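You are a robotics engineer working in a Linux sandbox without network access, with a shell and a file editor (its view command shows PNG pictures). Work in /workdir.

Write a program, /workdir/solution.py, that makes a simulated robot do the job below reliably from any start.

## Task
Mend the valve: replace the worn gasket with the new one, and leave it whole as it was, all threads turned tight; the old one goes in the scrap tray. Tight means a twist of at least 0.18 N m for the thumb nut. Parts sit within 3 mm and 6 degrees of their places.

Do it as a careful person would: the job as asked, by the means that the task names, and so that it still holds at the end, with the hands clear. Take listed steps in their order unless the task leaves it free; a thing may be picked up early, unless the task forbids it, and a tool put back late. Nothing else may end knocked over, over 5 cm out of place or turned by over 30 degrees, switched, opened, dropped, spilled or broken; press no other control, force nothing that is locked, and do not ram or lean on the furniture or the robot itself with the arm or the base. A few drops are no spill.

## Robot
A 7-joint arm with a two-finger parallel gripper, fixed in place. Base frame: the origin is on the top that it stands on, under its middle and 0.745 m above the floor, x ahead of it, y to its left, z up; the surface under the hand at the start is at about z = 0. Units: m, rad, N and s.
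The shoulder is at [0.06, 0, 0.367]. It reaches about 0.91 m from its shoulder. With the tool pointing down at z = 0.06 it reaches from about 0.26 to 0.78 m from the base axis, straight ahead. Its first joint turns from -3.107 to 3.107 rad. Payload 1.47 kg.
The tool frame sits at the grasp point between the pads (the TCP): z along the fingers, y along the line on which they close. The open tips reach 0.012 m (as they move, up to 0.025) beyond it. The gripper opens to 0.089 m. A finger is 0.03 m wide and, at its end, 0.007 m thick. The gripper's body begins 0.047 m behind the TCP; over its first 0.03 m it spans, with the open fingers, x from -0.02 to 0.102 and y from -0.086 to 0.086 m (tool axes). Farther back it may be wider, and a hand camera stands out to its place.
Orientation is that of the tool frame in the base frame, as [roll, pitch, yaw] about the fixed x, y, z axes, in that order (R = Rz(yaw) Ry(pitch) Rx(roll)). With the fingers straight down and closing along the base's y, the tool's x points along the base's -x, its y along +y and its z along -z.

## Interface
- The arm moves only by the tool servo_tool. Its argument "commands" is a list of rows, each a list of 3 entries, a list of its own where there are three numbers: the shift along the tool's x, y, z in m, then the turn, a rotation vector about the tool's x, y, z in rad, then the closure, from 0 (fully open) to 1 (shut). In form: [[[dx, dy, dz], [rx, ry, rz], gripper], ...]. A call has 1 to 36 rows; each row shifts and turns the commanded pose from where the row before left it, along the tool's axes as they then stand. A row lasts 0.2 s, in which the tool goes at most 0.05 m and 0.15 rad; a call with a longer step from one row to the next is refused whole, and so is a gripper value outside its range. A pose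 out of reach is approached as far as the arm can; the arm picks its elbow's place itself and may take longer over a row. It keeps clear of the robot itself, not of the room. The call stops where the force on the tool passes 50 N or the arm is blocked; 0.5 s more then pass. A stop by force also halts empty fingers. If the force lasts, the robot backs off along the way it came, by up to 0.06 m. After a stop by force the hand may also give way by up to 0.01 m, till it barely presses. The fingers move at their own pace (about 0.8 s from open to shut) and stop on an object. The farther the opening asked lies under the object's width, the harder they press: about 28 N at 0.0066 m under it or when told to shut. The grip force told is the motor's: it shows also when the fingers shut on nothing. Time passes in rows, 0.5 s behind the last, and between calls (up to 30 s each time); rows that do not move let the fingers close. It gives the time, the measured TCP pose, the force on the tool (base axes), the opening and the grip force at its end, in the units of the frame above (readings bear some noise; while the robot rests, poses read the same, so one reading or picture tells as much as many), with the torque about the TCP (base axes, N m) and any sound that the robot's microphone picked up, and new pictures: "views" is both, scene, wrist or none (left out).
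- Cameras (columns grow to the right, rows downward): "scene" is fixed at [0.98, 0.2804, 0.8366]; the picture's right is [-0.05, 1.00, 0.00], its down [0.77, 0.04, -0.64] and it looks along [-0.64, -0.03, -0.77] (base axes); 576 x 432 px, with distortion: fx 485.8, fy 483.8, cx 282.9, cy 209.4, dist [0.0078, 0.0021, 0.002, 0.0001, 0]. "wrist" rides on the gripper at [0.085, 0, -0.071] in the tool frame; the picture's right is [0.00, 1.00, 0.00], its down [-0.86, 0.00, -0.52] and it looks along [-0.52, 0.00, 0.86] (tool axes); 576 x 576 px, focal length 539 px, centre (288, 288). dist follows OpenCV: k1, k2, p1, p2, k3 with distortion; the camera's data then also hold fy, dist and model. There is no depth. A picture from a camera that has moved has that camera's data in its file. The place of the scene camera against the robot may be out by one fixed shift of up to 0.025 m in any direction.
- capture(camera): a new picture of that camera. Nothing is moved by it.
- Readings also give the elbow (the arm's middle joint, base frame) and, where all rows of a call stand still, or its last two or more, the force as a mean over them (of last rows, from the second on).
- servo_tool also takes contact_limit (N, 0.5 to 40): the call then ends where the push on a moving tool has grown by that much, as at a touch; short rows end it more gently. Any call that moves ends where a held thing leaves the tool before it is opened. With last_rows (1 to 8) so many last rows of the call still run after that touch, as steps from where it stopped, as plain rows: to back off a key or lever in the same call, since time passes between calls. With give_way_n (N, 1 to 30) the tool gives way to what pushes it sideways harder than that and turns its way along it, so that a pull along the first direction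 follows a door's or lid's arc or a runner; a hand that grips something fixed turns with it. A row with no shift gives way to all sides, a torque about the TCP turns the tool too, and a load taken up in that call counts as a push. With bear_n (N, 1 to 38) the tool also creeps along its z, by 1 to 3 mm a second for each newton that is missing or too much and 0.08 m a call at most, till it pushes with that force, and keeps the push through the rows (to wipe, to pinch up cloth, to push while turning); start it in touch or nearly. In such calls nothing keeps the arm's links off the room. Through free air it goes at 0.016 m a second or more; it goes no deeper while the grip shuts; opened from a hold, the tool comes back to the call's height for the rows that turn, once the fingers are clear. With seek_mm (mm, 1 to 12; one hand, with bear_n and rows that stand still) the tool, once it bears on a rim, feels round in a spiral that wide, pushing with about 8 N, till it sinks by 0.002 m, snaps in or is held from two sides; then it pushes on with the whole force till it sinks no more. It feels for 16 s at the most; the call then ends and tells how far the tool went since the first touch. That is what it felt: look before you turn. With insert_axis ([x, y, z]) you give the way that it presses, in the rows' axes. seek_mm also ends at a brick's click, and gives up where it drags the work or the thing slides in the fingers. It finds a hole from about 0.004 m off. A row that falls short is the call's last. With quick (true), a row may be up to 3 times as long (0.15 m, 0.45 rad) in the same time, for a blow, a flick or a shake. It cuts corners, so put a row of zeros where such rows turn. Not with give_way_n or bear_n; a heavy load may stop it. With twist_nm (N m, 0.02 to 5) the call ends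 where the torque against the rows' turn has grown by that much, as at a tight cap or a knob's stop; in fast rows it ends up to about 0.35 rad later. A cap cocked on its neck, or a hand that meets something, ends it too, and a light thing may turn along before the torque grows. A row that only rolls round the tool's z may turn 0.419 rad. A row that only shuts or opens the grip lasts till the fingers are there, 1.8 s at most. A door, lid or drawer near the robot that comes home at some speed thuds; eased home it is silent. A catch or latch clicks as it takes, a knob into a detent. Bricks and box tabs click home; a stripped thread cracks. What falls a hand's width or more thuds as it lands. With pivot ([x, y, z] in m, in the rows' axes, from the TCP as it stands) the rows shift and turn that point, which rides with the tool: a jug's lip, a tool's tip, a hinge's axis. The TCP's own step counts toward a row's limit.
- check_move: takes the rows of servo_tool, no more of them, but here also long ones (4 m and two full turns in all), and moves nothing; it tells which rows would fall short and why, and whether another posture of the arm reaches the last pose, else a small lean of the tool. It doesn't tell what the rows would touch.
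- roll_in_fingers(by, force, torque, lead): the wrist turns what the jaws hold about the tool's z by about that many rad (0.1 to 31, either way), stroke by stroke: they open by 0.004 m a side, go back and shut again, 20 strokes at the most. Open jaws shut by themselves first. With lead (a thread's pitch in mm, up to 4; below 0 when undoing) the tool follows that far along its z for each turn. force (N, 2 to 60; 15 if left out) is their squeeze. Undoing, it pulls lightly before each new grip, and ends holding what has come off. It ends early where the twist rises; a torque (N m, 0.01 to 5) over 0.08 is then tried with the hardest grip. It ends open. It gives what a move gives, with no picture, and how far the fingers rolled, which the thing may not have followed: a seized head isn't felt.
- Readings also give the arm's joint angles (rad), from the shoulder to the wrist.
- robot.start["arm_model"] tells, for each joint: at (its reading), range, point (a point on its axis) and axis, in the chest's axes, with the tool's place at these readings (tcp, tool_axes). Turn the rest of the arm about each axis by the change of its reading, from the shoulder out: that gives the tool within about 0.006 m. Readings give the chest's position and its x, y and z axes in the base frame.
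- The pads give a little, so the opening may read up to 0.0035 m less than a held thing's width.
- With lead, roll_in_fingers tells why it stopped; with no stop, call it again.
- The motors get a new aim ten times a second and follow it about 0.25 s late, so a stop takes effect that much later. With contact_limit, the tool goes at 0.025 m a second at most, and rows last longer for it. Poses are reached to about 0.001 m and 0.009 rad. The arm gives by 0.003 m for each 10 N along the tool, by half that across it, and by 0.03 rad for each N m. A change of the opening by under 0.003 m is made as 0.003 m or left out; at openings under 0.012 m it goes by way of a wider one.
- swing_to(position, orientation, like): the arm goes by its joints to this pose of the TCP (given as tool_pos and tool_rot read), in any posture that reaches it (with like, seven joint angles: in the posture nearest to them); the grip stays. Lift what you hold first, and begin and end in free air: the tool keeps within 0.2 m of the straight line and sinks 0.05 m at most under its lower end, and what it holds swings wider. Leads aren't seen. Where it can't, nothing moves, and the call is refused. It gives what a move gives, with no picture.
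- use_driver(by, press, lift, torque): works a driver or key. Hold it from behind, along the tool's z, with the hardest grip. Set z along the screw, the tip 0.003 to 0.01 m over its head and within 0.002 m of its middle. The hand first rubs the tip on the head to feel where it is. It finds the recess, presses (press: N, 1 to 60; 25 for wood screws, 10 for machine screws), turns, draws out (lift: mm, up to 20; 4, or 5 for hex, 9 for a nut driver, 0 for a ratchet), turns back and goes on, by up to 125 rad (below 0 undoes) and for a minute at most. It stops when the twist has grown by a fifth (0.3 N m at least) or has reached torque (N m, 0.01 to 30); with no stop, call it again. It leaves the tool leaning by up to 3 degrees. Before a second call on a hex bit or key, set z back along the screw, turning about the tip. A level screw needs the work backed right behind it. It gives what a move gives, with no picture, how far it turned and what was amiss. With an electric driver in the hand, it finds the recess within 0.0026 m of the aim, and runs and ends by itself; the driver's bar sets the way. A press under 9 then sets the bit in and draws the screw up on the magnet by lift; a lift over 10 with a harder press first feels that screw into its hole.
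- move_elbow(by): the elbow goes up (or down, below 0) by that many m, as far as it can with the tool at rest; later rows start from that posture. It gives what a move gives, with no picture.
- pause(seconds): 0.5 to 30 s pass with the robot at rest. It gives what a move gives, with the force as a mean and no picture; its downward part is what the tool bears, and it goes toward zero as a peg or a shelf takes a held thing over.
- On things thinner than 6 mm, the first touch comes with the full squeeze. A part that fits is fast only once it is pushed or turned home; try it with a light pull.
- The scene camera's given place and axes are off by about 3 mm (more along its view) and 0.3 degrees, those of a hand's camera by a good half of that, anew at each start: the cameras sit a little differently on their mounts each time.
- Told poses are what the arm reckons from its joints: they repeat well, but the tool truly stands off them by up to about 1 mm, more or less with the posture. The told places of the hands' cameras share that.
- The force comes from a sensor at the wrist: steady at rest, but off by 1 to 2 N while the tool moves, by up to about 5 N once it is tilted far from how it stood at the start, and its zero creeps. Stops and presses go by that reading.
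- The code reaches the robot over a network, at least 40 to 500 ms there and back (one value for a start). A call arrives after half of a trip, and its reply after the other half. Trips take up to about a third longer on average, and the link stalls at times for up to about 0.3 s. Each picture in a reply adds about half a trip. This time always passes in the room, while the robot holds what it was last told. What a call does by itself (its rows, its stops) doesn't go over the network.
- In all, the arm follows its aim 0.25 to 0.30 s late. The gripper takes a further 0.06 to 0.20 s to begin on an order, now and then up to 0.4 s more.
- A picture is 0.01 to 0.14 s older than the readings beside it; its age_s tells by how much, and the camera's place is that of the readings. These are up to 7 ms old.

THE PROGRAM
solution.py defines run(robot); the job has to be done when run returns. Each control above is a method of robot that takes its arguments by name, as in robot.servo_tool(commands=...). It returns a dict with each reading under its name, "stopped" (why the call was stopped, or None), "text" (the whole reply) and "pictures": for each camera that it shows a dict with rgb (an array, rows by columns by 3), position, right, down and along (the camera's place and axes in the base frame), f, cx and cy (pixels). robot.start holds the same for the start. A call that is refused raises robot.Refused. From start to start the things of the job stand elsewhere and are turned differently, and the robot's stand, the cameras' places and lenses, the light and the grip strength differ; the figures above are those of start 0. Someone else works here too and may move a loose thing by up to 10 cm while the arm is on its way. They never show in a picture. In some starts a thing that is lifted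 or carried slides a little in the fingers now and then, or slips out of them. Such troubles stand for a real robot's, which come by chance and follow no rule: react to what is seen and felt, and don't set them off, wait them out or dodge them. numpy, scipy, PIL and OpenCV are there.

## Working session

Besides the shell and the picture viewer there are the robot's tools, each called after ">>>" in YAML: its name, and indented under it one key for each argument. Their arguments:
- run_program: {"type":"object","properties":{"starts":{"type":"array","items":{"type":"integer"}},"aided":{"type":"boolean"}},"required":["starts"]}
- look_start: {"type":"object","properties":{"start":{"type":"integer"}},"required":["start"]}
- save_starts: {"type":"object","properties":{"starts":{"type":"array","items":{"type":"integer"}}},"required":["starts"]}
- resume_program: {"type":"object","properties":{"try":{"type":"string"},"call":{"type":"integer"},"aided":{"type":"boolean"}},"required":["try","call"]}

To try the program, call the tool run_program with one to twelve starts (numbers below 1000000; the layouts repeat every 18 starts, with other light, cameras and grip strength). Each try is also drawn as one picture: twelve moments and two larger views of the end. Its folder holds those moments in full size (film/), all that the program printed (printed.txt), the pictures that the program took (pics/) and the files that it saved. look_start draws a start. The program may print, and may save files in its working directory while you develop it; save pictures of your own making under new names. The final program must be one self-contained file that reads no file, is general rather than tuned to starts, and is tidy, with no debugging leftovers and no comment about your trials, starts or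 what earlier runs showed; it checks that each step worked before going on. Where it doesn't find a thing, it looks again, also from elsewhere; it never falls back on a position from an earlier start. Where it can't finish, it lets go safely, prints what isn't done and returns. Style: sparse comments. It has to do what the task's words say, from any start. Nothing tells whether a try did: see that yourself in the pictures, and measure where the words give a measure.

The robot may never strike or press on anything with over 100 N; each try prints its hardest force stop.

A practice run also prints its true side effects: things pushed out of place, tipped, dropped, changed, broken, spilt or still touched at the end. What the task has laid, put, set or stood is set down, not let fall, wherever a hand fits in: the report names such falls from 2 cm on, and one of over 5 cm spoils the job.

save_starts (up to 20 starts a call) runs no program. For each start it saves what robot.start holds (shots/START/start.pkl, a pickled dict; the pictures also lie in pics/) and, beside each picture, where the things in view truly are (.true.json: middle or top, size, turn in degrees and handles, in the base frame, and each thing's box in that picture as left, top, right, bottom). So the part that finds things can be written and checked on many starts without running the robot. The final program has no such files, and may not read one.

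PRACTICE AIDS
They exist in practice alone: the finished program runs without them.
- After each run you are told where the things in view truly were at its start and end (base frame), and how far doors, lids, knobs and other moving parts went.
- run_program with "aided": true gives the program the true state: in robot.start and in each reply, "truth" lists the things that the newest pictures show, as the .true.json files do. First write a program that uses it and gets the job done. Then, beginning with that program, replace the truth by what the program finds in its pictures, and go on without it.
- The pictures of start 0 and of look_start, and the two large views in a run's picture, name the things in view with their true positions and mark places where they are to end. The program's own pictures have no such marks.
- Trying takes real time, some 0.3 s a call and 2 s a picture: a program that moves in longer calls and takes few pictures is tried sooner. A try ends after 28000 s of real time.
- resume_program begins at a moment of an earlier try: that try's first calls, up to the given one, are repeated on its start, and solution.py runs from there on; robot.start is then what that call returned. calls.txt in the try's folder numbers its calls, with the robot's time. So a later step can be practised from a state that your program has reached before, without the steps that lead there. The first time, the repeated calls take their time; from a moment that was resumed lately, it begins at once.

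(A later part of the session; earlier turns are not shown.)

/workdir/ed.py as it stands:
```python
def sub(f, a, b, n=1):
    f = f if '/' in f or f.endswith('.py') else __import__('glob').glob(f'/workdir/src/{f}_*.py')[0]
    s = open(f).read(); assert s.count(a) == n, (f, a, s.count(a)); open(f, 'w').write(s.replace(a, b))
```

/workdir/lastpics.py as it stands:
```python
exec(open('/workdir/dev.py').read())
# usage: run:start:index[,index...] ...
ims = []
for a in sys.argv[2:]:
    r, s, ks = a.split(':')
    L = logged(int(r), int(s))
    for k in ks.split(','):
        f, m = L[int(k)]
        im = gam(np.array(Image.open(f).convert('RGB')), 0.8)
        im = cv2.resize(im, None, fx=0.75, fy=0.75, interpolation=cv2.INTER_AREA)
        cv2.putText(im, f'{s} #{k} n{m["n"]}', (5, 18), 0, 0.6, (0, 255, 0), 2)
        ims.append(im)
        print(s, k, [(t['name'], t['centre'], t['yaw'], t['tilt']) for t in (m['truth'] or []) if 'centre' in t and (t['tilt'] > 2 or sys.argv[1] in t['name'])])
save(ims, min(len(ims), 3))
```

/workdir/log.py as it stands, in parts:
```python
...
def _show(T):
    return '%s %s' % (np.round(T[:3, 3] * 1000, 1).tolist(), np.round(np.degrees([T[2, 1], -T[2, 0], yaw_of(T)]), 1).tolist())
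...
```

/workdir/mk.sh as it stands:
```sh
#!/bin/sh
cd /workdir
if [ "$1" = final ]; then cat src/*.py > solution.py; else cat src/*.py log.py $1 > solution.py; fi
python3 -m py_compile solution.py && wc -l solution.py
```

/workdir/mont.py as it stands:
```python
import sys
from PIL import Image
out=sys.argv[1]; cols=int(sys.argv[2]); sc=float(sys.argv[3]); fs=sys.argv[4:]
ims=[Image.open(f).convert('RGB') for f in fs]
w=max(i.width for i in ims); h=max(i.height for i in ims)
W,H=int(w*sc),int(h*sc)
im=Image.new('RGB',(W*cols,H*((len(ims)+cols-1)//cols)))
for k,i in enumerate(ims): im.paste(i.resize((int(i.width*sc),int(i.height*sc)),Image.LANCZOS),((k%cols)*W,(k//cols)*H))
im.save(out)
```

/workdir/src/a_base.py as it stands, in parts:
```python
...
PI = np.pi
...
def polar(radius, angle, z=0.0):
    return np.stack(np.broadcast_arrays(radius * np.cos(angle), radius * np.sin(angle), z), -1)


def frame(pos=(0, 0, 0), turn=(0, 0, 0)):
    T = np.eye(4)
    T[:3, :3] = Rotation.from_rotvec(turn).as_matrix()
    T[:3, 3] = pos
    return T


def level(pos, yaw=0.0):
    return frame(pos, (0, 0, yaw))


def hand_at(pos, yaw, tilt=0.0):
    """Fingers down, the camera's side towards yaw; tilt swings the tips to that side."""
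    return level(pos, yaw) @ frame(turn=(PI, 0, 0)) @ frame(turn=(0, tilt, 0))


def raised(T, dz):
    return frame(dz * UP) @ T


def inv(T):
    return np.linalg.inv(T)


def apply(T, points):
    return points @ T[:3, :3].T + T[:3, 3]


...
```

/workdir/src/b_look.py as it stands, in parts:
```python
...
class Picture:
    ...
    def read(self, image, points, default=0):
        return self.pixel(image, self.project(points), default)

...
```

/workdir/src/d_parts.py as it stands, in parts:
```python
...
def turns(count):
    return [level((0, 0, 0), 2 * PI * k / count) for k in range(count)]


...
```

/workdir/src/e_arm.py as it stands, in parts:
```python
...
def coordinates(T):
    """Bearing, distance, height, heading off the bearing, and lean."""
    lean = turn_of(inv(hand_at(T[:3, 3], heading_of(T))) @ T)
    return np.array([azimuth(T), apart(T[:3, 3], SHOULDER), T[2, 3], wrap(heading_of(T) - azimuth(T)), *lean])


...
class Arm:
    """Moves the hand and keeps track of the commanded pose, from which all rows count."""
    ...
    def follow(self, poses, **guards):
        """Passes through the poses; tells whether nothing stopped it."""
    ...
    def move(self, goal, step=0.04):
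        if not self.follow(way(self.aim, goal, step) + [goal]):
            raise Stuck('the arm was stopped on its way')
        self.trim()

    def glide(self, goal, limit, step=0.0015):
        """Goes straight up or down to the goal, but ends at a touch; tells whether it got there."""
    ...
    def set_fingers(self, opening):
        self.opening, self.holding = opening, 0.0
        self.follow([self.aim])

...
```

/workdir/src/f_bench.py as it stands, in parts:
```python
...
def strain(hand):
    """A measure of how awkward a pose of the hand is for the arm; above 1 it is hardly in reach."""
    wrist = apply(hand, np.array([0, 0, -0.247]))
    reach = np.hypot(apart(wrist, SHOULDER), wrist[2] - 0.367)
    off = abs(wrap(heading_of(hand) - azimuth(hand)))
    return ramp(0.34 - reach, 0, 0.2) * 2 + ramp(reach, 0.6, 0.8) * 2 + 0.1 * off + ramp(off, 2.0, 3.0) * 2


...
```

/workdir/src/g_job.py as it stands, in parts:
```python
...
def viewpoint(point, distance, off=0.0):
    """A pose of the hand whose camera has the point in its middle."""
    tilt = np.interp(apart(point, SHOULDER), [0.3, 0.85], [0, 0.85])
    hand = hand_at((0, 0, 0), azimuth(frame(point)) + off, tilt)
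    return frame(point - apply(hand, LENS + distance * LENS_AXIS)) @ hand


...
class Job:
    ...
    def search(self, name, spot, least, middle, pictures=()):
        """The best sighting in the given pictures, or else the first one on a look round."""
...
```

```bash
cd /workdir && python3 - <<'EOF'
import glob, re, numpy as np
for f in sorted(glob.glob('runs/02[89]_*/log.txt')):
    L = open(f).read().split('\n'); name = None
    for k, l in enumerate(L):
        if 'CARRY' in l: name = l.split('CARRY ')[1].strip()
        m = re.search(r'put (\w+) (\[.*?\]) (\[.*?\]) home (\[.*?\])', l)
        if m and name == 'thumb nut':
            p, h = np.array(eval(m.group(2))), np.array(eval(m.group(4)))
            if (np.hypot(*(p - h)[:2]) < 10 and p[2] - h[2] > 7) or p[2] < -2:
                print(f[5:16]); print('\n'.join(x[:200] for x in L[k - 2:k + 2]))
EOF
cat runs/029_start37/log.txt | grep -A1 'hand handle' | cut -c1-200 | head -3; python3 lastpics.py xx 29:32:75,76 29:37:85,86,87 29:22:36
```

```text
028_start29
 71  186.8     at [-1.13  0.28  0.05  1.25  0.01] [-1.12  0.27  0.02  2.87  0.17  0.   -1.38]
 72  186.8   hand thumb nut #17 [0.71, 0.68] chg [-0.8, 0.8, -1.6] [0.1, 0.1, 0.0] w 0.0255 28.2 | true [0.181, -0.256, 0.02] yaw 91.0 tilt 0 err [0.1, 0.9, 0.5] dyaw 0.0
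 74  190.8   put True [179.8, -255.3, -3.8] [-0.2, 0.1, -119.8] home [500.3, -39.4, 86.7] [-0.1, -0.4, -0.1] q [-1.122, 0.342, 0.026, 2.848, 0.162, -0.042, -1.381]
 76  193.9 CARRY thumb nut
029_start19
383  943.3   hand thumb nut #72 [0.92, 0.91] chg [0.9, -0.1, 1.0] [-0.1, -0.2, -0.0] w 0.0251 27.5 | true [0.296, 0.362, 0.116] yaw 136.0 tilt 0 err [-0.0, -0.3, 1.3] dyaw 0.0
385  948.1     servo_tool {'contact_limit': 4} z 0.1274 F [-0.2, -1.2, -0.1] T 0.03 w 0.0241 [] stopped in row 10: touch; cp now lies on the row's line, as far along as the tool got
385  948.1   put True [295.9, 362.6, 93.9] [0.2, -0.0, -120.0] home [296.2, 362.4, 86.8] [-0.2, -0.1, 45.1] q [0.805, 0.257, 0.182, 2.391, -0.11, 0.496, 0.817]
388  951.6   see thumb nut #73 [0.96] shift 0.2 [296.1, 362.6, 93.8] [0.2, -0.0, -120.0] | true [0.296, 0.363, 0.102] yaw 128.0 tilt 0 err [0.1, -0.4, 1.3] dyaw 0.0
029_start32
385  839.0   hand thumb nut #75 [0.89, 0.89] chg [-0.3, 0.7, 0.2] [-0.2, -0.2, -0.0] w 0.024 28.6 | true [0.297, 0.292, 0.116] yaw 82.0 tilt 0 err [-0.0, 1.0, 0.4] dyaw 0.0
387  842.7     servo_tool {'contact_limit': 4} z 0.1278 F [0.3, 0.3, -0.1] T 0.02 w 0.024 [] stopped in row 8: touch; cp now lies on the row's line, as far along as the tool got
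387  842.7   put True [297.1, 292.9, 94.5] [-0.0, -0.2, -120.3] home [296.6, 292.8, 86.6] [0.0, 0.2, 44.8] q [0.607, 0.117, 0.272, 2.592, -0.086, 0.438, 0.703]
390  845.7   see thumb nut #76 [0.26] shift inf [297.1, 292.9, 94.5] [-0.0, -0.2, -120.3] | true [0.286, 0.285, 0.098] yaw 94.0 tilt 52 err [11.1, 8.0, 6.0] dyaw 0.0
029_start33
274  602.6   hand thumb nut #58 [0.65, 0.64] chg [-1.3, -0.1, 0.5] [-0.1, 0.0, 0.0] w 0.0255 28.0 | true [0.498, 0.161, 0.116] yaw -144.0 tilt 0 err [-0.3, 0.3, 0.6] dyaw 0.0
276  606.6     servo_tool {'contact_limit': 4} z 0.1284 F [1.0, 0.4, -0.4] T -0.01 w 0.0252 [] stopped in row 9: touch; cp now lies on the row's line, as far along as the tool got
276  606.6   put True [499.2, 161.1, 94.6] [-0.1, 0.3, 0.0] home [499.2, 160.6, 86.7] [-0.2, -0.1, 0.2] q [-0.55, 0.548, 0.899, 2.206, -0.682, 0.696, -0.745]
279  609.6   see thumb nut #59 [0.87] shift 0.8 [498.9, 161.4, 93.9] [-0.1, 0.3, 0.0] | true [0.5, 0.161, 0.102] yaw -147.0 tilt 0 err [-1.0, 0.4, 1.4] dyaw 0.0
029_start33
373  837.4   hand thumb nut #72 [0.93, 0.94] chg [-0.1, 1.8, 0.2] [-0.1, -0.3, 0.0] w 0.0252 27.7 | true [0.567, 0.046, 0.116] yaw -15.0 tilt 0 err [-1.5, -0.8, -0.3] dyaw 0.0
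375  841.4     servo_tool {'contact_limit': 4} z 0.127 F [0.0, -0.2, -0.8] T 0.02 w 0.0245 [] stopped in row 9: touch; cp now lies on the row's line, as far along as the tool got
375  841.4   put True [565.5, 46.3, 93.6] [-0.3, 0.0, -179.7] home [565.2, 46.1, 86.5] [0.1, 0.0, 0.3] q [-0.272, 0.464, 0.37, 2.096, -0.286, 0.616, 0.815]
378  844.4   see thumb nut #73 [0.91] shift 0.7 [565.4, 45.7, 93.3] [-0.3, 0.0, -179.7] | true [0.566, 0.047, 0.102] yaw -5.0 tilt 0 err [-0.6, -1.3, 0.8] dyaw 0.0
029_start36
318  710.9   hand thumb nut #65 [0.61, 0.58] chg [0.7, -0.1, -0.2] [-0.1, -0.1, -0.0] w 0.0252 28.2 | true [0.309, 0.235, 0.116] yaw 151.0 tilt 0 err [-0.6, 0.4, -0.5] dyaw 0.0
320  714.9     servo_tool {'contact_limit': 4} z 0.1275 F [-0.1, -0.1, -0.3] T 0.02 w 0.0252 [] stopped in row 8: touch; cp now lies on the row's line, as far along as the tool got
320  714.9   put True [309.1, 235.7, 93.6] [0.1, -0.1, -59.6] home [308.8, 235.4, 85.9] [-0.0, -0.1, 45.5] q [0.288, 0.031, 0.463, 2.709, -0.037, 0.405, -0.534]
323  718.0   see thumb nut #66 [0.91] shift 0.8 [309.0, 235.9, 92.9] [0.1, -0.1, -59.6] | true [0.309, 0.234, 0.102] yaw 138.0 tilt 0 err [0.0, 1.9, 0.4] dyaw 0.0
029_start37
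393  919.1   hand thumb nut #78 [0.88, 0.9] chg [0.1, 0.9, 0.3] [0.0, -0.1, -0.0] w 0.0253 27.4 | true [0.297, 0.362, 0.115] yaw -89.0 tilt 0 err [0.2, -0.8, 0.5] dyaw 0.0
395  923.4     servo_tool {'contact_limit': 4} z 0.1272 F [-0.6, 0.4, 0.5] T -0.02 w 0.024 [] stopped in row 8: touch; cp now lies on the row's line, as far along as the tool got
395  923.4   put True [296.9, 362.6, 93.5] [-0.4, 0.0, -149.5] home [296.9, 362.3, 86.3] [0.1, -0.1, 45.3] q [0.78, 0.257, 0.202, 2.395, -0.094, 0.489, 0.789]
398  926.6   see thumb nut #79 [0.94] shift 0.4 [296.8, 362.7, 93.1] [-0.4, 0.0, -149.5] | true [0.296, 0.363, 0.102] yaw -98.0 tilt 0 err [0.8, -0.3, 0.6] dyaw 0.0
 29   73.1   hand handle #12 [0.67, 0.7] chg [0.3, -0.9, -0.1] [0.1, -0.0, -0.0] w 0.0299 27.7 | true [0.223, 0.343, 0.145] yaw 45.0 tilt 0 err [0.4, -0.3, 1.1] dyaw 0.4
 30   76.7     servo_tool {} z 0.1814 F [-0.2, 0.6, -0.3] T 0.0 w 0.0299 ['heard: pop'] 
--
32 75 []
32 76 [('thumb nut', [0.286, 0.285, 0.098], 94.0, 52)]
37 85 []
37 86 []
37 87 [('valve handle', [0.224, 0.344, 0.175], 45.0, 6)]
22 36 [('valve rotor', [0.476, 0.419, 0.03], 168.0, 123), ('valve spring', [0.474, 0.431, 0.02], -175.0, 124), ('thrust washer', [0.47, 0.443, 0.015], -169.0, 124)]
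```

View /workdir/pics/m.png

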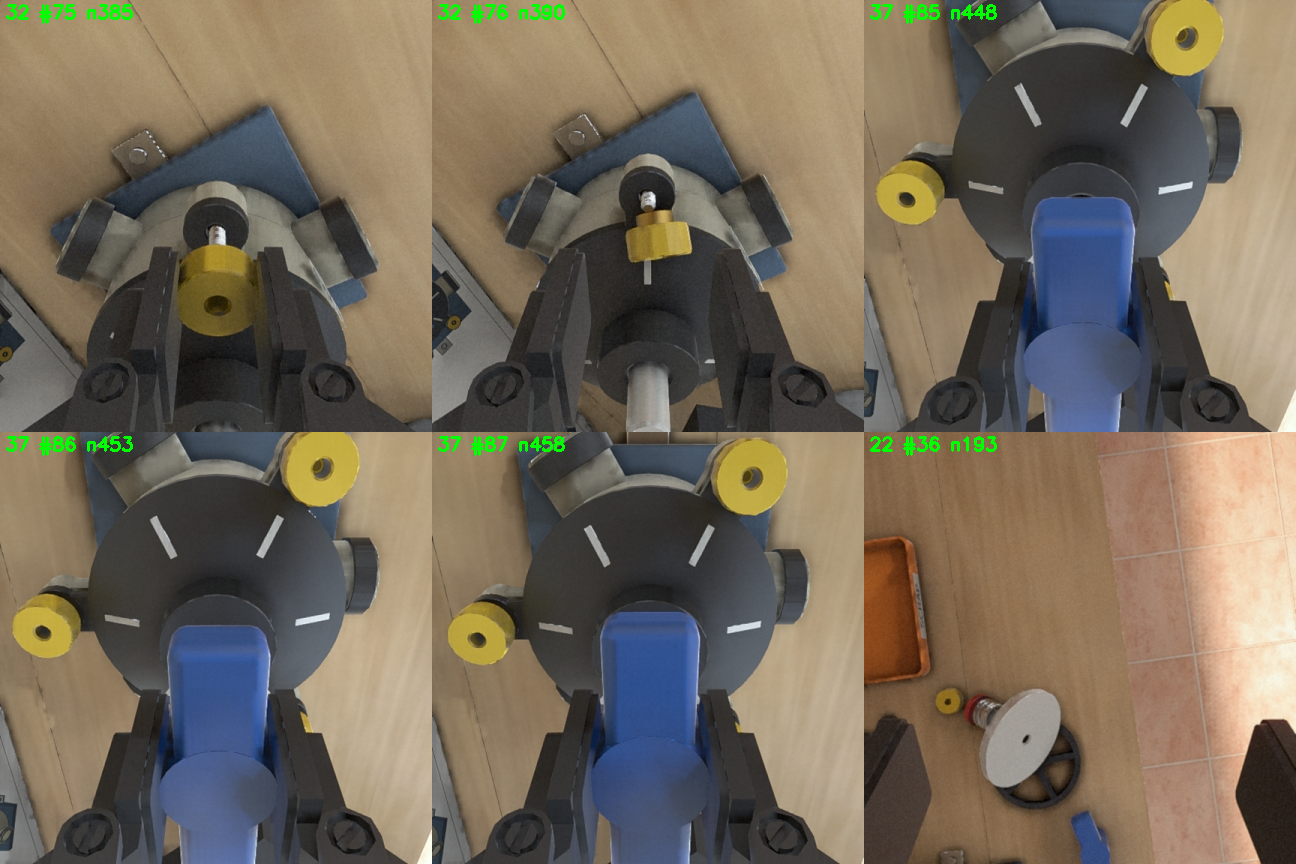

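```bash
cd /workdir
cat > t4.py <<'EOF'


def run(robot):
    arm = Arm(robot)
    def tr(tag):
        t = robot.capture(camera='wrist')['truth'] + robot.capture(camera='scene')['truth']
        d = {x['name']: x for x in t}
        print(tag, [(n, d[n]['centre'], d[n]['tilt']) for n in ('valve rotor', 'valve spring', 'thrust washer') if n in d], arm.width, arm.now['force'])
        return d
    arm.opening = 0.04
    arm.move(viewpoint(np.array([0.476, 0.419, 0.03]), 0.3))
    d = tr('start')
    c = np.array(d['valve rotor']['centre']); z = np.array(d['thrust washer']['centre']) - c
    az = np.arctan2(z[1], z[0]); t = np.radians(d['valve rotor']['tilt'])
    T = level(c, az) @ frame(turn=(0, t, 0)) @ frame((0, 0, -0.0425))
    holds = [S @ frame((0.063, 0, 0.005)) @ frame(turn=(0, -PI / 2, 0)) @ frame(turn=(0, 0, s)) for S in turns(36) for s in (PI / 2, -PI / 2)]
    hold = min(holds, key=lambda g: strain(T @ g) + 3 * (1 + (T @ g)[2, 2]))
    hand = T @ hold
    print(np.round(coordinates(hand), 2), strain(hand))
    arm.move(raised(hand @ frame((0, 0, -0.05)), 0.05))
    arm.move(hand @ frame((0, 0, -0.04)))
    tr('before')
    print(arm.follow([hand @ frame((0, 0, z)) for z in np.linspace(-0.04, 0, 15)], contact_limit=4))
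    arm.set_fingers(0.0)
    tr('gripped')
    pivot = T @ frame((0.05, 0, 0))
    def at(a): return raised(pivot @ frame(turn=(0, -a, 0)) @ inv(pivot) @ hand, 0.006 * min(a / 0.2, 1))
    for a0, a1 in (0, 0.1), (0.1, 0.3), (0.3, 0.8), (0.8, 1.4):
        arm.follow([at(a) for a in np.linspace(a0, a1, 7)])
        tr(a1)
    arm.set_fingers(0.04)
    tr('open')
    arm.follow([arm.aim @ frame((0, 0, -z)) for z in np.linspace(0, 0.04, 8)])
    arm.move(raised(arm.aim, 0.1))
    tr('end')
EOF
./mk.sh t4.py
```

```text
1289 solution.py
```

>>> resume_program:
  try: "029_start22"
  call: 182
  aided: true

```text
start 22: the program ran to its end; ended at 532 s after 30 calls; force stops 1, the hardest at 69 N; side effects: none; picture: runs/030_start22/film.png
truly, at the start (base frame, m): new gasket middle [0.459, 0.361, 0.005], turned 85.0 degrees; valve lid middle [0.248, 0.317, 0.1], turned 45.0 degrees; thumb nut middle [0.204, 0.361, 0.095], turned 45.0 degrees; thumb nut middle [0.238, 0.234, 0.096], turned 45.0 degrees; thumb nut middle [0.332, 0.327, 0.096], turned 45.0 degrees; valve handle middle [0.258, 0.308, 0.145], turned 45.0 degrees; valve scrap top [0.47, 0.612, 0.004], turned 45.0 degrees; leaflet middle [0.109, 0.6, 0.133], turned 48.0 degrees
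truly, at the end (base frame, m): new gasket middle [0.463, 0.36, 0.005], turned 84.0 degrees; valve rotor middle [0.368, 0.374, 0.048], turned 48.0 degrees; valve spring middle [0.47, 0.44, 0.014], turned -133.0 degrees; thrust washer middle [0.488, 0.45, 0.003], turned -77.0 degrees; valve lid middle [0.31, 0.508, 0.02], turned 40.0 degrees; thumb nut middle [0.449, 0.458, 0.01], turned 122.0 degrees; thumb nut middle [0.328, 0.157, 0.01], turned 84.0 degrees; valve handle middle [0.429, 0.257, 0.018], turned 60.0 degrees; worn gasket middle [0.258, 0.307, 0.059], turned 45.0 degrees; valve scrap top [0.47, 0.612, 0.004], turned 45.0 degrees; leaflet middle [0.109, 0.6, 0.133], turned 48.0 degrees; scrap tray middle [0.47, 0.612, 0.011], turned 45.0 degrees
start [('valve rotor', [0.431, 0.409, 0.027], 118), ('valve spring', [0.441, 0.418, 0.02], 125), ('thrust washer', [0.452, 0.424, 0.014], 125)] 0.04 [0.0, 0.2, 0.3]
[0.82 0.55 0.1  1.37 0.49 0.17 0.04] 0.688010141791835
before [('valve rotor', [0.431, 0.409, 0.027], 118), ('valve spring', [0.441, 0.418, 0.02], 125), ('thrust washer', [0.452, 0.424, 0.014], 125)] 0.04 [0.2, -0.3, 0.2]
True
gripped [('valve rotor', [0.431, 0.408, 0.028], 118), ('valve spring', [0.442, 0.417, 0.019], 119), ('thrust washer', [0.452, 0.423, 0.015], 119)] 0.0108 [-0.1, -0.4, 0.5]
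0.1 [('valve rotor', [0.429, 0.407, 0.037], 112), ('valve spring', [0.461, 0.431, 0.018], 121), ('thrust washer', [0.478, 0.441, 0.003], 180)] 0.0108 [0.2, -0.1, -0.8]
0.3 [('valve rotor', [0.422, 0.402, 0.05], 101), ('valve spring', [0.47, 0.44, 0.014], 163)] 0.0108 [0.2, -0.1, -0.9]
0.8 [('valve rotor', [0.402, 0.387, 0.07], 72), ('valve spring', [0.47, 0.44, 0.014], 163), ('thrust washer', [0.488, 0.45, 0.003], 180)] 0.0108 [-0.2, 0.2, -1.1]
1.4 [('valve rotor', [0.395, 0.38, 0.098], 42), ('valve spring', [0.47, 0.44, 0.014], 163), ('thrust washer', [0.488, 0.45, 0.003], 180)] 0.0108 [-0.1, 1.1, 1.6]
open [('valve rotor', [0.368, 0.374, 0.048], 6), ('valve spring', [0.47, 0.44, 0.014], 163), ('thrust washer', [0.488, 0.45, 0.003], 180)] 0.0396 [3.7, 4.5, 5.9]
end [('valve rotor', [0.368, 0.374, 0.048], 6), ('valve spring', [0.47, 0.44, 0.014], 163), ('thrust washer', [0.488, 0.45, 0.003], 180)] 0.0396 [-0.4, 0.6, 0.0]
```

```bash
cd /workdir && python3 - <<'EOF'
s = open('t4.py').read()
a = s.index("    holds = [")
s = s[:a] + '''    tip = apply(T, np.array([0, 0, 0.078]))
    print('tip', tip)
    tilt = 0.66
    u = az + PI
    hand0 = hand_at((0, 0, 0), u, tilt)
    def hand(zr, h):
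        # leading corner over the axis point zr, at height such that the low corner is h above the table
        p = apply(T, np.array([0, 0, zr]))
        H = frame(p - apply(hand0, np.array([0.015, 0, 0.025]))) @ hand0
        low = apply(H, np.array([-0.015, 0, 0.025]))[2]
        return frame(polar(-(h - low) * np.tan(t - PI / 2), u, h - low)) @ H
    A = hand(0.081, 0.002)
    B = frame(apply(T, np.array([0, 0, 0.062])) - apply(hand0, np.array([0, 0, 0.018]))) @ hand0
    print(np.round(coordinates(A), 2), strain(A), _show(A), _show(B))
    arm.opening = 0.025
    arm.move(raised(A @ frame((0, 0, -0.05)), 0.05))
    arm.move(A @ frame((0, 0, -0.04)))
    tr('before')
    print(arm.follow([A @ frame((0, 0, z)) for z in np.linspace(-0.04, 0, 15)], contact_limit=4))
    tr('down')
    for k in range(3):
        print(arm.follow([frame((B - A)[:3, 3] * s) @ A for s in np.linspace(k / 3, (k + 1) / 3, 6)], contact_limit=4))
        tr(k)
    arm.set_fingers(0.0)
    tr('gripped')
    arm.move(raised(arm.aim, 0.12), 0.02)
    tr('up')
    arm.move(arm.aim @ frame(turn=(0, -1.3, 0)), 0.02)
    tr('turned')
'''
open('t4.py', 'w').write(s)
EOF
./mk.sh t4.py
```

```text
1298 solution.py
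```

>>> resume_program:
  try: "029_start22"
  call: 182
  aided: true

```text
start 22: the program crashed; ended at 500 s after 4 calls; force stops 0; side effects: none; picture: runs/031_start22/film.png
truly, at the start (base frame, m): new gasket middle [0.459, 0.361, 0.005], turned 85.0 degrees; valve lid middle [0.248, 0.317, 0.1], turned 45.0 degrees; thumb nut middle [0.204, 0.361, 0.095], turned 45.0 degrees; thumb nut middle [0.238, 0.234, 0.096], turned 45.0 degrees; thumb nut middle [0.332, 0.327, 0.096], turned 45.0 degrees; valve handle middle [0.258, 0.308, 0.145], turned 45.0 degrees; valve scrap top [0.47, 0.612, 0.004], turned 45.0 degrees; leaflet middle [0.109, 0.6, 0.133], turned 48.0 degrees
truly, at the end (base frame, m): new gasket middle [0.459, 0.36, 0.005], turned 84.0 degrees; valve rotor middle [0.431, 0.409, 0.027], turned 171.0 degrees; valve spring middle [0.441, 0.418, 0.02], turned -166.0 degrees; thrust washer middle [0.452, 0.424, 0.014], turned -73.0 degrees; valve lid middle [0.31, 0.508, 0.02], turned 40.0 degrees; thumb nut middle [0.449, 0.458, 0.01], turned 122.0 degrees; thumb nut middle [0.188, 0.458, 0.01], turned 80.0 degrees; thumb nut middle [0.328, 0.157, 0.01], turned 84.0 degrees; valve scrap top [0.47, 0.612, 0.004], turned 45.0 degrees; scrap tray middle [0.47, 0.612, 0.011], turned 45.0 degrees; leaflet middle [0.109, 0.6, 0.133], turned 48.0 degrees
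start [('valve rotor', [0.431, 0.409, 0.027], 118), ('valve spring', [0.441, 0.418, 0.02], 125), ('thrust washer', [0.452, 0.424, 0.014], 125)] 0.04 [-0.1, 0.4, 0.2]
tip [0.45650618 0.4272187  0.01033376]
[ 0.81  0.62  0.03  2.95 -0.    0.66  0.  ] 3.998446208737283 [485.7, 448.1, 30.9] [0.0, -35.1, 35.5] [454.0, 425.4, 32.1] [0.0, -35.1, 35.5]
Traceback (most recent call last):
  File "solution.py", line 1285, in run
    arm.move(raised(A @ frame((0, 0, -0.05)), 0.05))
    ~~~~~~~~^^^^^^^^^^^^^^^^^^^^^^^^^^^^^^^^^^^^^^^^
  File "solution.py", line 632, in move
    if not self.follow(way(self.aim, goal, step) + [goal]):
           ~~~~~~~~~~~^^^^^^^^^^^^^^^^^^^^^^^^^^^^^^^^^^^^
  File "solution.py", line 620, in follow
    raise Cramped('a pose is out of reach')
<run_path>.Cramped: a pose is out of reach
```

```bash
cd /workdir && python3 - <<'EOF'
s = open('t4.py').read()
a = s.index("    tip = ")
s = s[:a] + '''    w = np.array(d['thrust washer']['centre'])
    A = hand_at((w[0], w[1], 0.0285), az) @ frame((0.004, 0, 0))
    print(np.round(coordinates(A), 2), strain(A), _show(A))
    arm.opening = 0.048
    arm.move(raised(A, 0.12))
    arm.move(raised(A, 0.04))
    tr('before')
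    print(arm.glide(A, 4, 0.003))
    tr('down')
    arm.set_fingers(0.0)
    tr('gripped')
    arm.move(raised(arm.aim, 0.02), 0.005)
    tr('up')
    arm.move(raised(arm.aim, 0.15), 0.02)
    tr('up')
    for k in range(3):
        arm.move(arm.aim @ frame(turn=(0, 0.43, 0)), 0.02)
        tr('turned')
        robot.pause(seconds=4)
        tr('waited')
'''
open('t4.py', 'w').write(s)
EOF
./mk.sh t4.py
```

```text
1289 solution.py
```

>>> resume_program:
  try: "029_start22"
  call: 182
  aided: true

```text
start 22: the program crashed; ended at 513 s after 17 calls; force stops 0; side effects: none; picture: runs/032_start22/film.png
truly, at the start (base frame, m): new gasket middle [0.459, 0.361, 0.005], turned 85.0 degrees; valve lid middle [0.248, 0.317, 0.1], turned 45.0 degrees; thumb nut middle [0.204, 0.361, 0.095], turned 45.0 degrees; thumb nut middle [0.238, 0.234, 0.096], turned 45.0 degrees; thumb nut middle [0.332, 0.327, 0.096], turned 45.0 degrees; valve handle middle [0.258, 0.308, 0.145], turned 45.0 degrees; valve scrap top [0.47, 0.612, 0.004], turned 45.0 degrees; leaflet middle [0.109, 0.6, 0.133], turned 48.0 degrees
truly, at the end (base frame, m): new gasket middle [0.459, 0.36, 0.005], turned 84.0 degrees; valve rotor middle [0.433, 0.416, 0.027], turned 166.0 degrees; valve spring middle [0.444, 0.423, 0.019], turned -177.0 degrees; thrust washer middle [0.454, 0.429, 0.015], turned -74.0 degrees; valve lid middle [0.31, 0.508, 0.02], turned 40.0 degrees; thumb nut middle [0.448, 0.46, 0.01], turned 124.0 degrees; valve handle middle [0.429, 0.257, 0.018], turned 60.0 degrees; scrap tray middle [0.47, 0.612, 0.011], turned 45.0 degrees; leaflet middle [0.109, 0.6, 0.133], turned 48.0 degrees
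start [('valve rotor', [0.431, 0.409, 0.027], 118), ('valve spring', [0.441, 0.418, 0.02], 125), ('thrust washer', [0.452, 0.424, 0.014], 125)] 0.04 [-0.1, 0.4, 0.2]
[ 0.82  0.58  0.03 -0.2  -0.   -0.    0.  ] 0.020294806908949428 [455.3, 426.3, 28.5] [0.0, -0.0, 0.0]
before [('valve rotor', [0.431, 0.409, 0.027], 118), ('valve spring', [0.441, 0.418, 0.02], 125), ('thrust washer', [0.452, 0.424, 0.014], 125)] 0.048 [0.2, 0.0, 0.6]
False
down [('valve rotor', [0.431, 0.409, 0.027], 118), ('valve spring', [0.441, 0.418, 0.02], 125), ('thrust washer', [0.452, 0.424, 0.014], 125)] 0.048 [0.6, -0.6, 1.8]
gripped [('valve rotor', [0.431, 0.41, 0.027], 118), ('valve spring', [0.441, 0.418, 0.02], 125), ('thrust washer', [0.452, 0.425, 0.014], 127)] 0.0308 [0.1, 0.2, 4.1]
up [('valve rotor', [0.43, 0.409, 0.039], 105), ('valve spring', [0.439, 0.416, 0.034], 109), ('thrust washer', [0.452, 0.424, 0.031], 119)] 0.0304 [0.5, 0.2, -0.5]
Traceback (most recent call last):
  File "solution.py", line 1283, in run
    arm.move(raised(arm.aim, 0.15), 0.02)
    ~~~~~~~~^^^^^^^^^^^^^^^^^^^^^^^^^^^^^
  File "solution.py", line 633, in move
    raise Stuck('the arm was stopped on its way')
<run_path>.Stuck: the arm was stopped on its way
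```

```bash
cd /workdir && cat runs/032_start22/calls.txt | tail -8 | cut -c1-250; ls runs/032_start22/pics; python3 mont.py pics/m.png 3 0.75 $(ls runs/032_start22/pics/*wrist.png | tail -5) $(ls runs/032_start22/pics/*scene.png | tail -1)
```

```text
192 503.9 s capture
193 506.2 s servo_tool
194 506.7 s capture
195 507.3 s capture
196 509.8 s servo_tool
197 510.2 s capture
198 510.9 s capture
199 512.6 s servo_tool
224_scene.json
224_scene.png
226_wrist.json
226_wrist.png
227_scene.json
227_scene.png
230_wrist.json
230_wrist.png
231_scene.json
231_scene.png
233_wrist.json
233_wrist.png
234_scene.json
234_scene.png
236_wrist.json
236_wrist.png
237_scene.json
237_scene.png
239_wrist.json
239_wrist.png
240_scene.json
240_scene.png
```

View /workdir/pics/m.png

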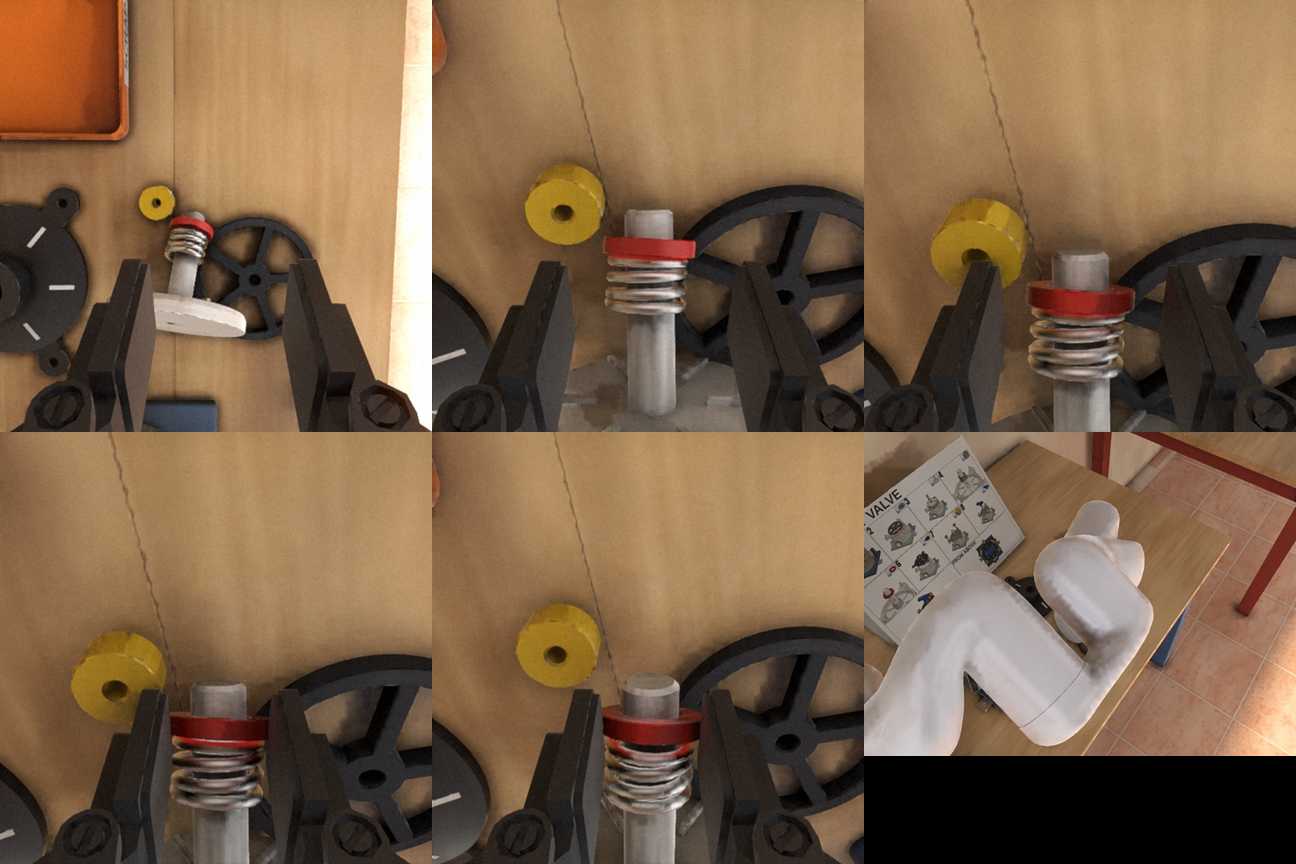

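```bash
cd /workdir && python3 - <<'EOF'
from ed import sub
sub('t4.py', "arm.opening = 0.048", "arm.opening = 0.037")
sub('t4.py', "arm.width, arm.now['force'])", "arm.width, arm.now['force'], arm.now['tool_pos'])")
sub('t4.py', "frame((0.004, 0, 0))", "frame((-0.003, -0.002, 0))")
sub('t4.py', "    arm.move(raised(arm.aim, 0.15), 0.02)\n    tr('up')\n", "    for k in range(4):\n        print(arm.follow([raised(arm.aim, z) for z in np.linspace(0, 0.02, 6)]), arm.now['stopped'])\n        tr('up')\n")
EOF
./mk.sh t4.py
```

```text
1290 solution.py
```

>>> resume_program:
  try: "029_start22"
  call: 182
  aided: true

```text
start 22: the program ran to its end; ended at 552 s after 46 calls; force stops 0; side effects: none; picture: runs/033_start22/film.png
truly, at the start (base frame, m): new gasket middle [0.459, 0.361, 0.005], turned 85.0 degrees; valve lid middle [0.248, 0.317, 0.1], turned 45.0 degrees; thumb nut middle [0.204, 0.361, 0.095], turned 45.0 degrees; thumb nut middle [0.238, 0.234, 0.096], turned 45.0 degrees; thumb nut middle [0.332, 0.327, 0.096], turned 45.0 degrees; valve handle middle [0.258, 0.308, 0.145], turned 45.0 degrees; valve scrap top [0.47, 0.612, 0.004], turned 45.0 degrees; leaflet middle [0.109, 0.6, 0.133], turned 48.0 degrees
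truly, at the end (base frame, m): new gasket middle [0.461, 0.36, 0.005], turned 83.0 degrees; valve rotor middle [0.437, 0.418, 0.027], turned -178.0 degrees; valve spring middle [0.449, 0.423, 0.019], turned -165.0 degrees; thrust washer middle [0.46, 0.428, 0.014], turned -78.0 degrees; thumb nut middle [0.328, 0.157, 0.01], turned 84.0 degrees; valve handle middle [0.429, 0.257, 0.018], turned 60.0 degrees; valve scrap top [0.47, 0.612, 0.004], turned 45.0 degrees; scrap tray middle [0.47, 0.612, 0.011], turned 45.0 degrees; leaflet middle [0.109, 0.6, 0.133], turned 48.0 degrees
], 125), ('thrust washer', [0.452, 0.424, 0.014], 125)] 0.0368 [0.5, -0.4, 1.3] [0.4488, 0.4238, 0.0436]
gripped [('valve rotor', [0.43, 0.41, 0.027], 118), ('valve spring', [0.44, 0.418, 0.02], 124), ('thrust washer', [0.451, 0.425, 0.014], 124)] 0.0312 [0.5, 0.4, 1.8] [0.4489, 0.4242, 0.044]
up [('valve rotor', [0.428, 0.409, 0.04], 104), ('valve spring', [0.438, 0.417, 0.036], 107), ('thrust washer', [0.451, 0.426, 0.033], 118)] 0.0312 [0.3, 0.0, -0.8] [0.4489, 0.424, 0.0629]
True None
up [('valve rotor', [0.427, 0.412, 0.052], 87), ('valve spring', [0.438, 0.418, 0.05], 88), ('thrust washer', [0.453, 0.426, 0.053], 102)] 0.0312 [0.0, 0.0, -0.9] [0.4489, 0.4238, 0.0833]
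False stopped in row 6: the held thing left the tool; the commanded pose is now the measured one
up [('valve rotor', [0.437, 0.418, 0.027], 118), ('valve spring', [0.449, 0.423, 0.019], 124), ('thrust washer', [0.46, 0.428, 0.014], 124)] 0.0 [0.4, 0.2, 0.3] [0.4486, 0.4243, 0.1006]
True None
up [('valve rotor', [0.437, 0.418, 0.027], 118), ('valve spring', [0.449, 0.423, 0.019], 124), ('thrust washer', [0.46, 0.428, 0.014], 124)] 0.0 [0.5, 0.0, 0.4] [0.4489, 0.4245, 0.12]
True None
up [('valve rotor', [0.437, 0.418, 0.027], 118), ('valve spring', [0.449, 0.423, 0.019], 124), ('thrust washer', [0.46, 0.428, 0.014], 124)] 0.0 [0.3, 0.0, 0.5] [0.4488, 0.424, 0.1405]
turned [('valve rotor', [0.437, 0.418, 0.027], 118), ('valve spring', [0.449, 0.423, 0.019], 124), ('thrust washer', [0.46, 0.428, 0.014], 124)] 0.0 [-0.1, 0.3, 0.2] [0.4483, 0.4247, 0.1407]
waited [('valve rotor', [0.437, 0.418, 0.027], 118), ('valve spring', [0.449, 0.423, 0.019], 124), ('thrust washer', [0.46, 0.428, 0.014], 124)] 0.0 [-0.1, 0.3, 0.2] [0.4483, 0.4247, 0.1407]
turned [('valve rotor', [0.437, 0.418, 0.027], 118), ('valve spring', [0.449, 0.423, 0.019], 124), ('thrust washer', [0.46, 0.428, 0.014], 124)] 0.0 [-0.3, 0.8, 0.0] [0.4485, 0.4238, 0.1401]
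waited [('valve rotor', [0.437, 0.418, 0.027], 118), ('valve spring', [0.449, 0.423, 0.019], 124), ('thrust washer', [0.46, 0.428, 0.014], 124)] 0.0 [-0.3, 0.8, 0.0] [0.4485, 0.4238, 0.1401]
turned [('valve rotor', [0.437, 0.418, 0.027], 118), ('valve spring', [0.449, 0.423, 0.019], 124), ('thrust washer', [0.46, 0.428, 0.014], 124)] 0.0 [-0.5, 1.0, -0.4] [0.4477, 0.424, 0.1399]
waited [('valve rotor', [0.437, 0.418, 0.027], 118), ('valve spring', [0.449, 0.423, 0.019], 124), ('thrust washer', [0.46, 0.428, 0.014], 124)] 0.0 [-0.5, 1.0, -0.4] [0.4477, 0.424, 0.1399]
```

```bash
cd /workdir && python3 - <<'EOF'
from ed import sub
sub('t4.py', "A = hand_at((w[0], w[1], 0.0285), az) @ frame((-0.003, -0.002, 0))", "A = hand_at(w, az, -0.3) @ frame((0.0, -0.001, -0.0245 + 0.0075))")
sub('t4.py', "tr('before')", "pass")
sub('t4.py', "tr('waited')", "pass")
sub('t4.py', "[(n, d[n]['centre'], d[n]['tilt']) for", "[(n[-6:], d[n]['centre'], d[n]['tilt']) for")
sub('t4.py', "arm.width, arm.now['force'], arm.now['tool_pos'])", "arm.width, arm.now['force'][2], arm.now['tool_pos'][2])")
EOF
./mk.sh t4.py
```

```text
1290 solution.py
```

>>> resume_program:
  try: "029_start22"
  call: 182
  aided: true

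```text
start 22: the program crashed; ended at 509 s after 12 calls; force stops 0; side effects: none; picture: runs/034_start22/film.png
truly, at the start (base frame, m): new gasket middle [0.459, 0.361, 0.005], turned 85.0 degrees; valve lid middle [0.248, 0.317, 0.1], turned 45.0 degrees; thumb nut middle [0.204, 0.361, 0.095], turned 45.0 degrees; thumb nut middle [0.238, 0.234, 0.096], turned 45.0 degrees; thumb nut middle [0.332, 0.327, 0.096], turned 45.0 degrees; valve handle middle [0.258, 0.308, 0.145], turned 45.0 degrees; valve scrap top [0.47, 0.612, 0.004], turned 45.0 degrees; leaflet middle [0.109, 0.6, 0.133], turned 48.0 degrees
truly, at the end (base frame, m): new gasket middle [0.459, 0.359, 0.005], turned 84.0 degrees; valve rotor middle [0.435, 0.411, 0.027], turned 169.0 degrees; valve spring middle [0.445, 0.418, 0.018], turned -129.0 degrees; thrust washer middle [0.461, 0.43, 0.003], turned -87.0 degrees; valve lid middle [0.31, 0.508, 0.02], turned 40.0 degrees; thumb nut middle [0.45, 0.458, 0.01], turned 122.0 degrees; thumb nut middle [0.328, 0.157, 0.01], turned 84.0 degrees; valve handle middle [0.429, 0.257, 0.018], turned 60.0 degrees; worn gasket middle [0.258, 0.307, 0.059], turned 45.0 degrees; scrap tray middle [0.47, 0.612, 0.011], turned 45.0 degrees; leaflet middle [0.109, 0.6, 0.133], turned 48.0 degrees
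start [(' rotor', [0.431, 0.409, 0.027], 118), ('spring', [0.441, 0.418, 0.02], 125), ('washer', [0.452, 0.424, 0.014], 125)] 0.04 0.2 0.2269
[ 0.82  0.58  0.03 -0.2   0.   -0.3   0.  ] 0.6396976434321425 [455.5, 427.7, 30.2] [0.0, 16.9, -144.5]
False
down [(' rotor', [0.431, 0.409, 0.027], 118), ('spring', [0.441, 0.418, 0.02], 125), ('washer', [0.452, 0.424, 0.014], 125)] 0.0368 1.2 0.0468
gripped [(' rotor', [0.431, 0.409, 0.027], 118), ('spring', [0.441, 0.417, 0.02], 123), ('washer', [0.451, 0.425, 0.015], 123)] 0.0256 2.7 0.048
Traceback (most recent call last):
  File "solution.py", line 1281, in run
    arm.move(raised(arm.aim, 0.02), 0.005)
    ~~~~~~~~^^^^^^^^^^^^^^^^^^^^^^^^^^^^^^
  File "solution.py", line 633, in move
    raise Stuck('the arm was stopped on its way')
<run_path>.Stuck: the arm was stopped on its way
```

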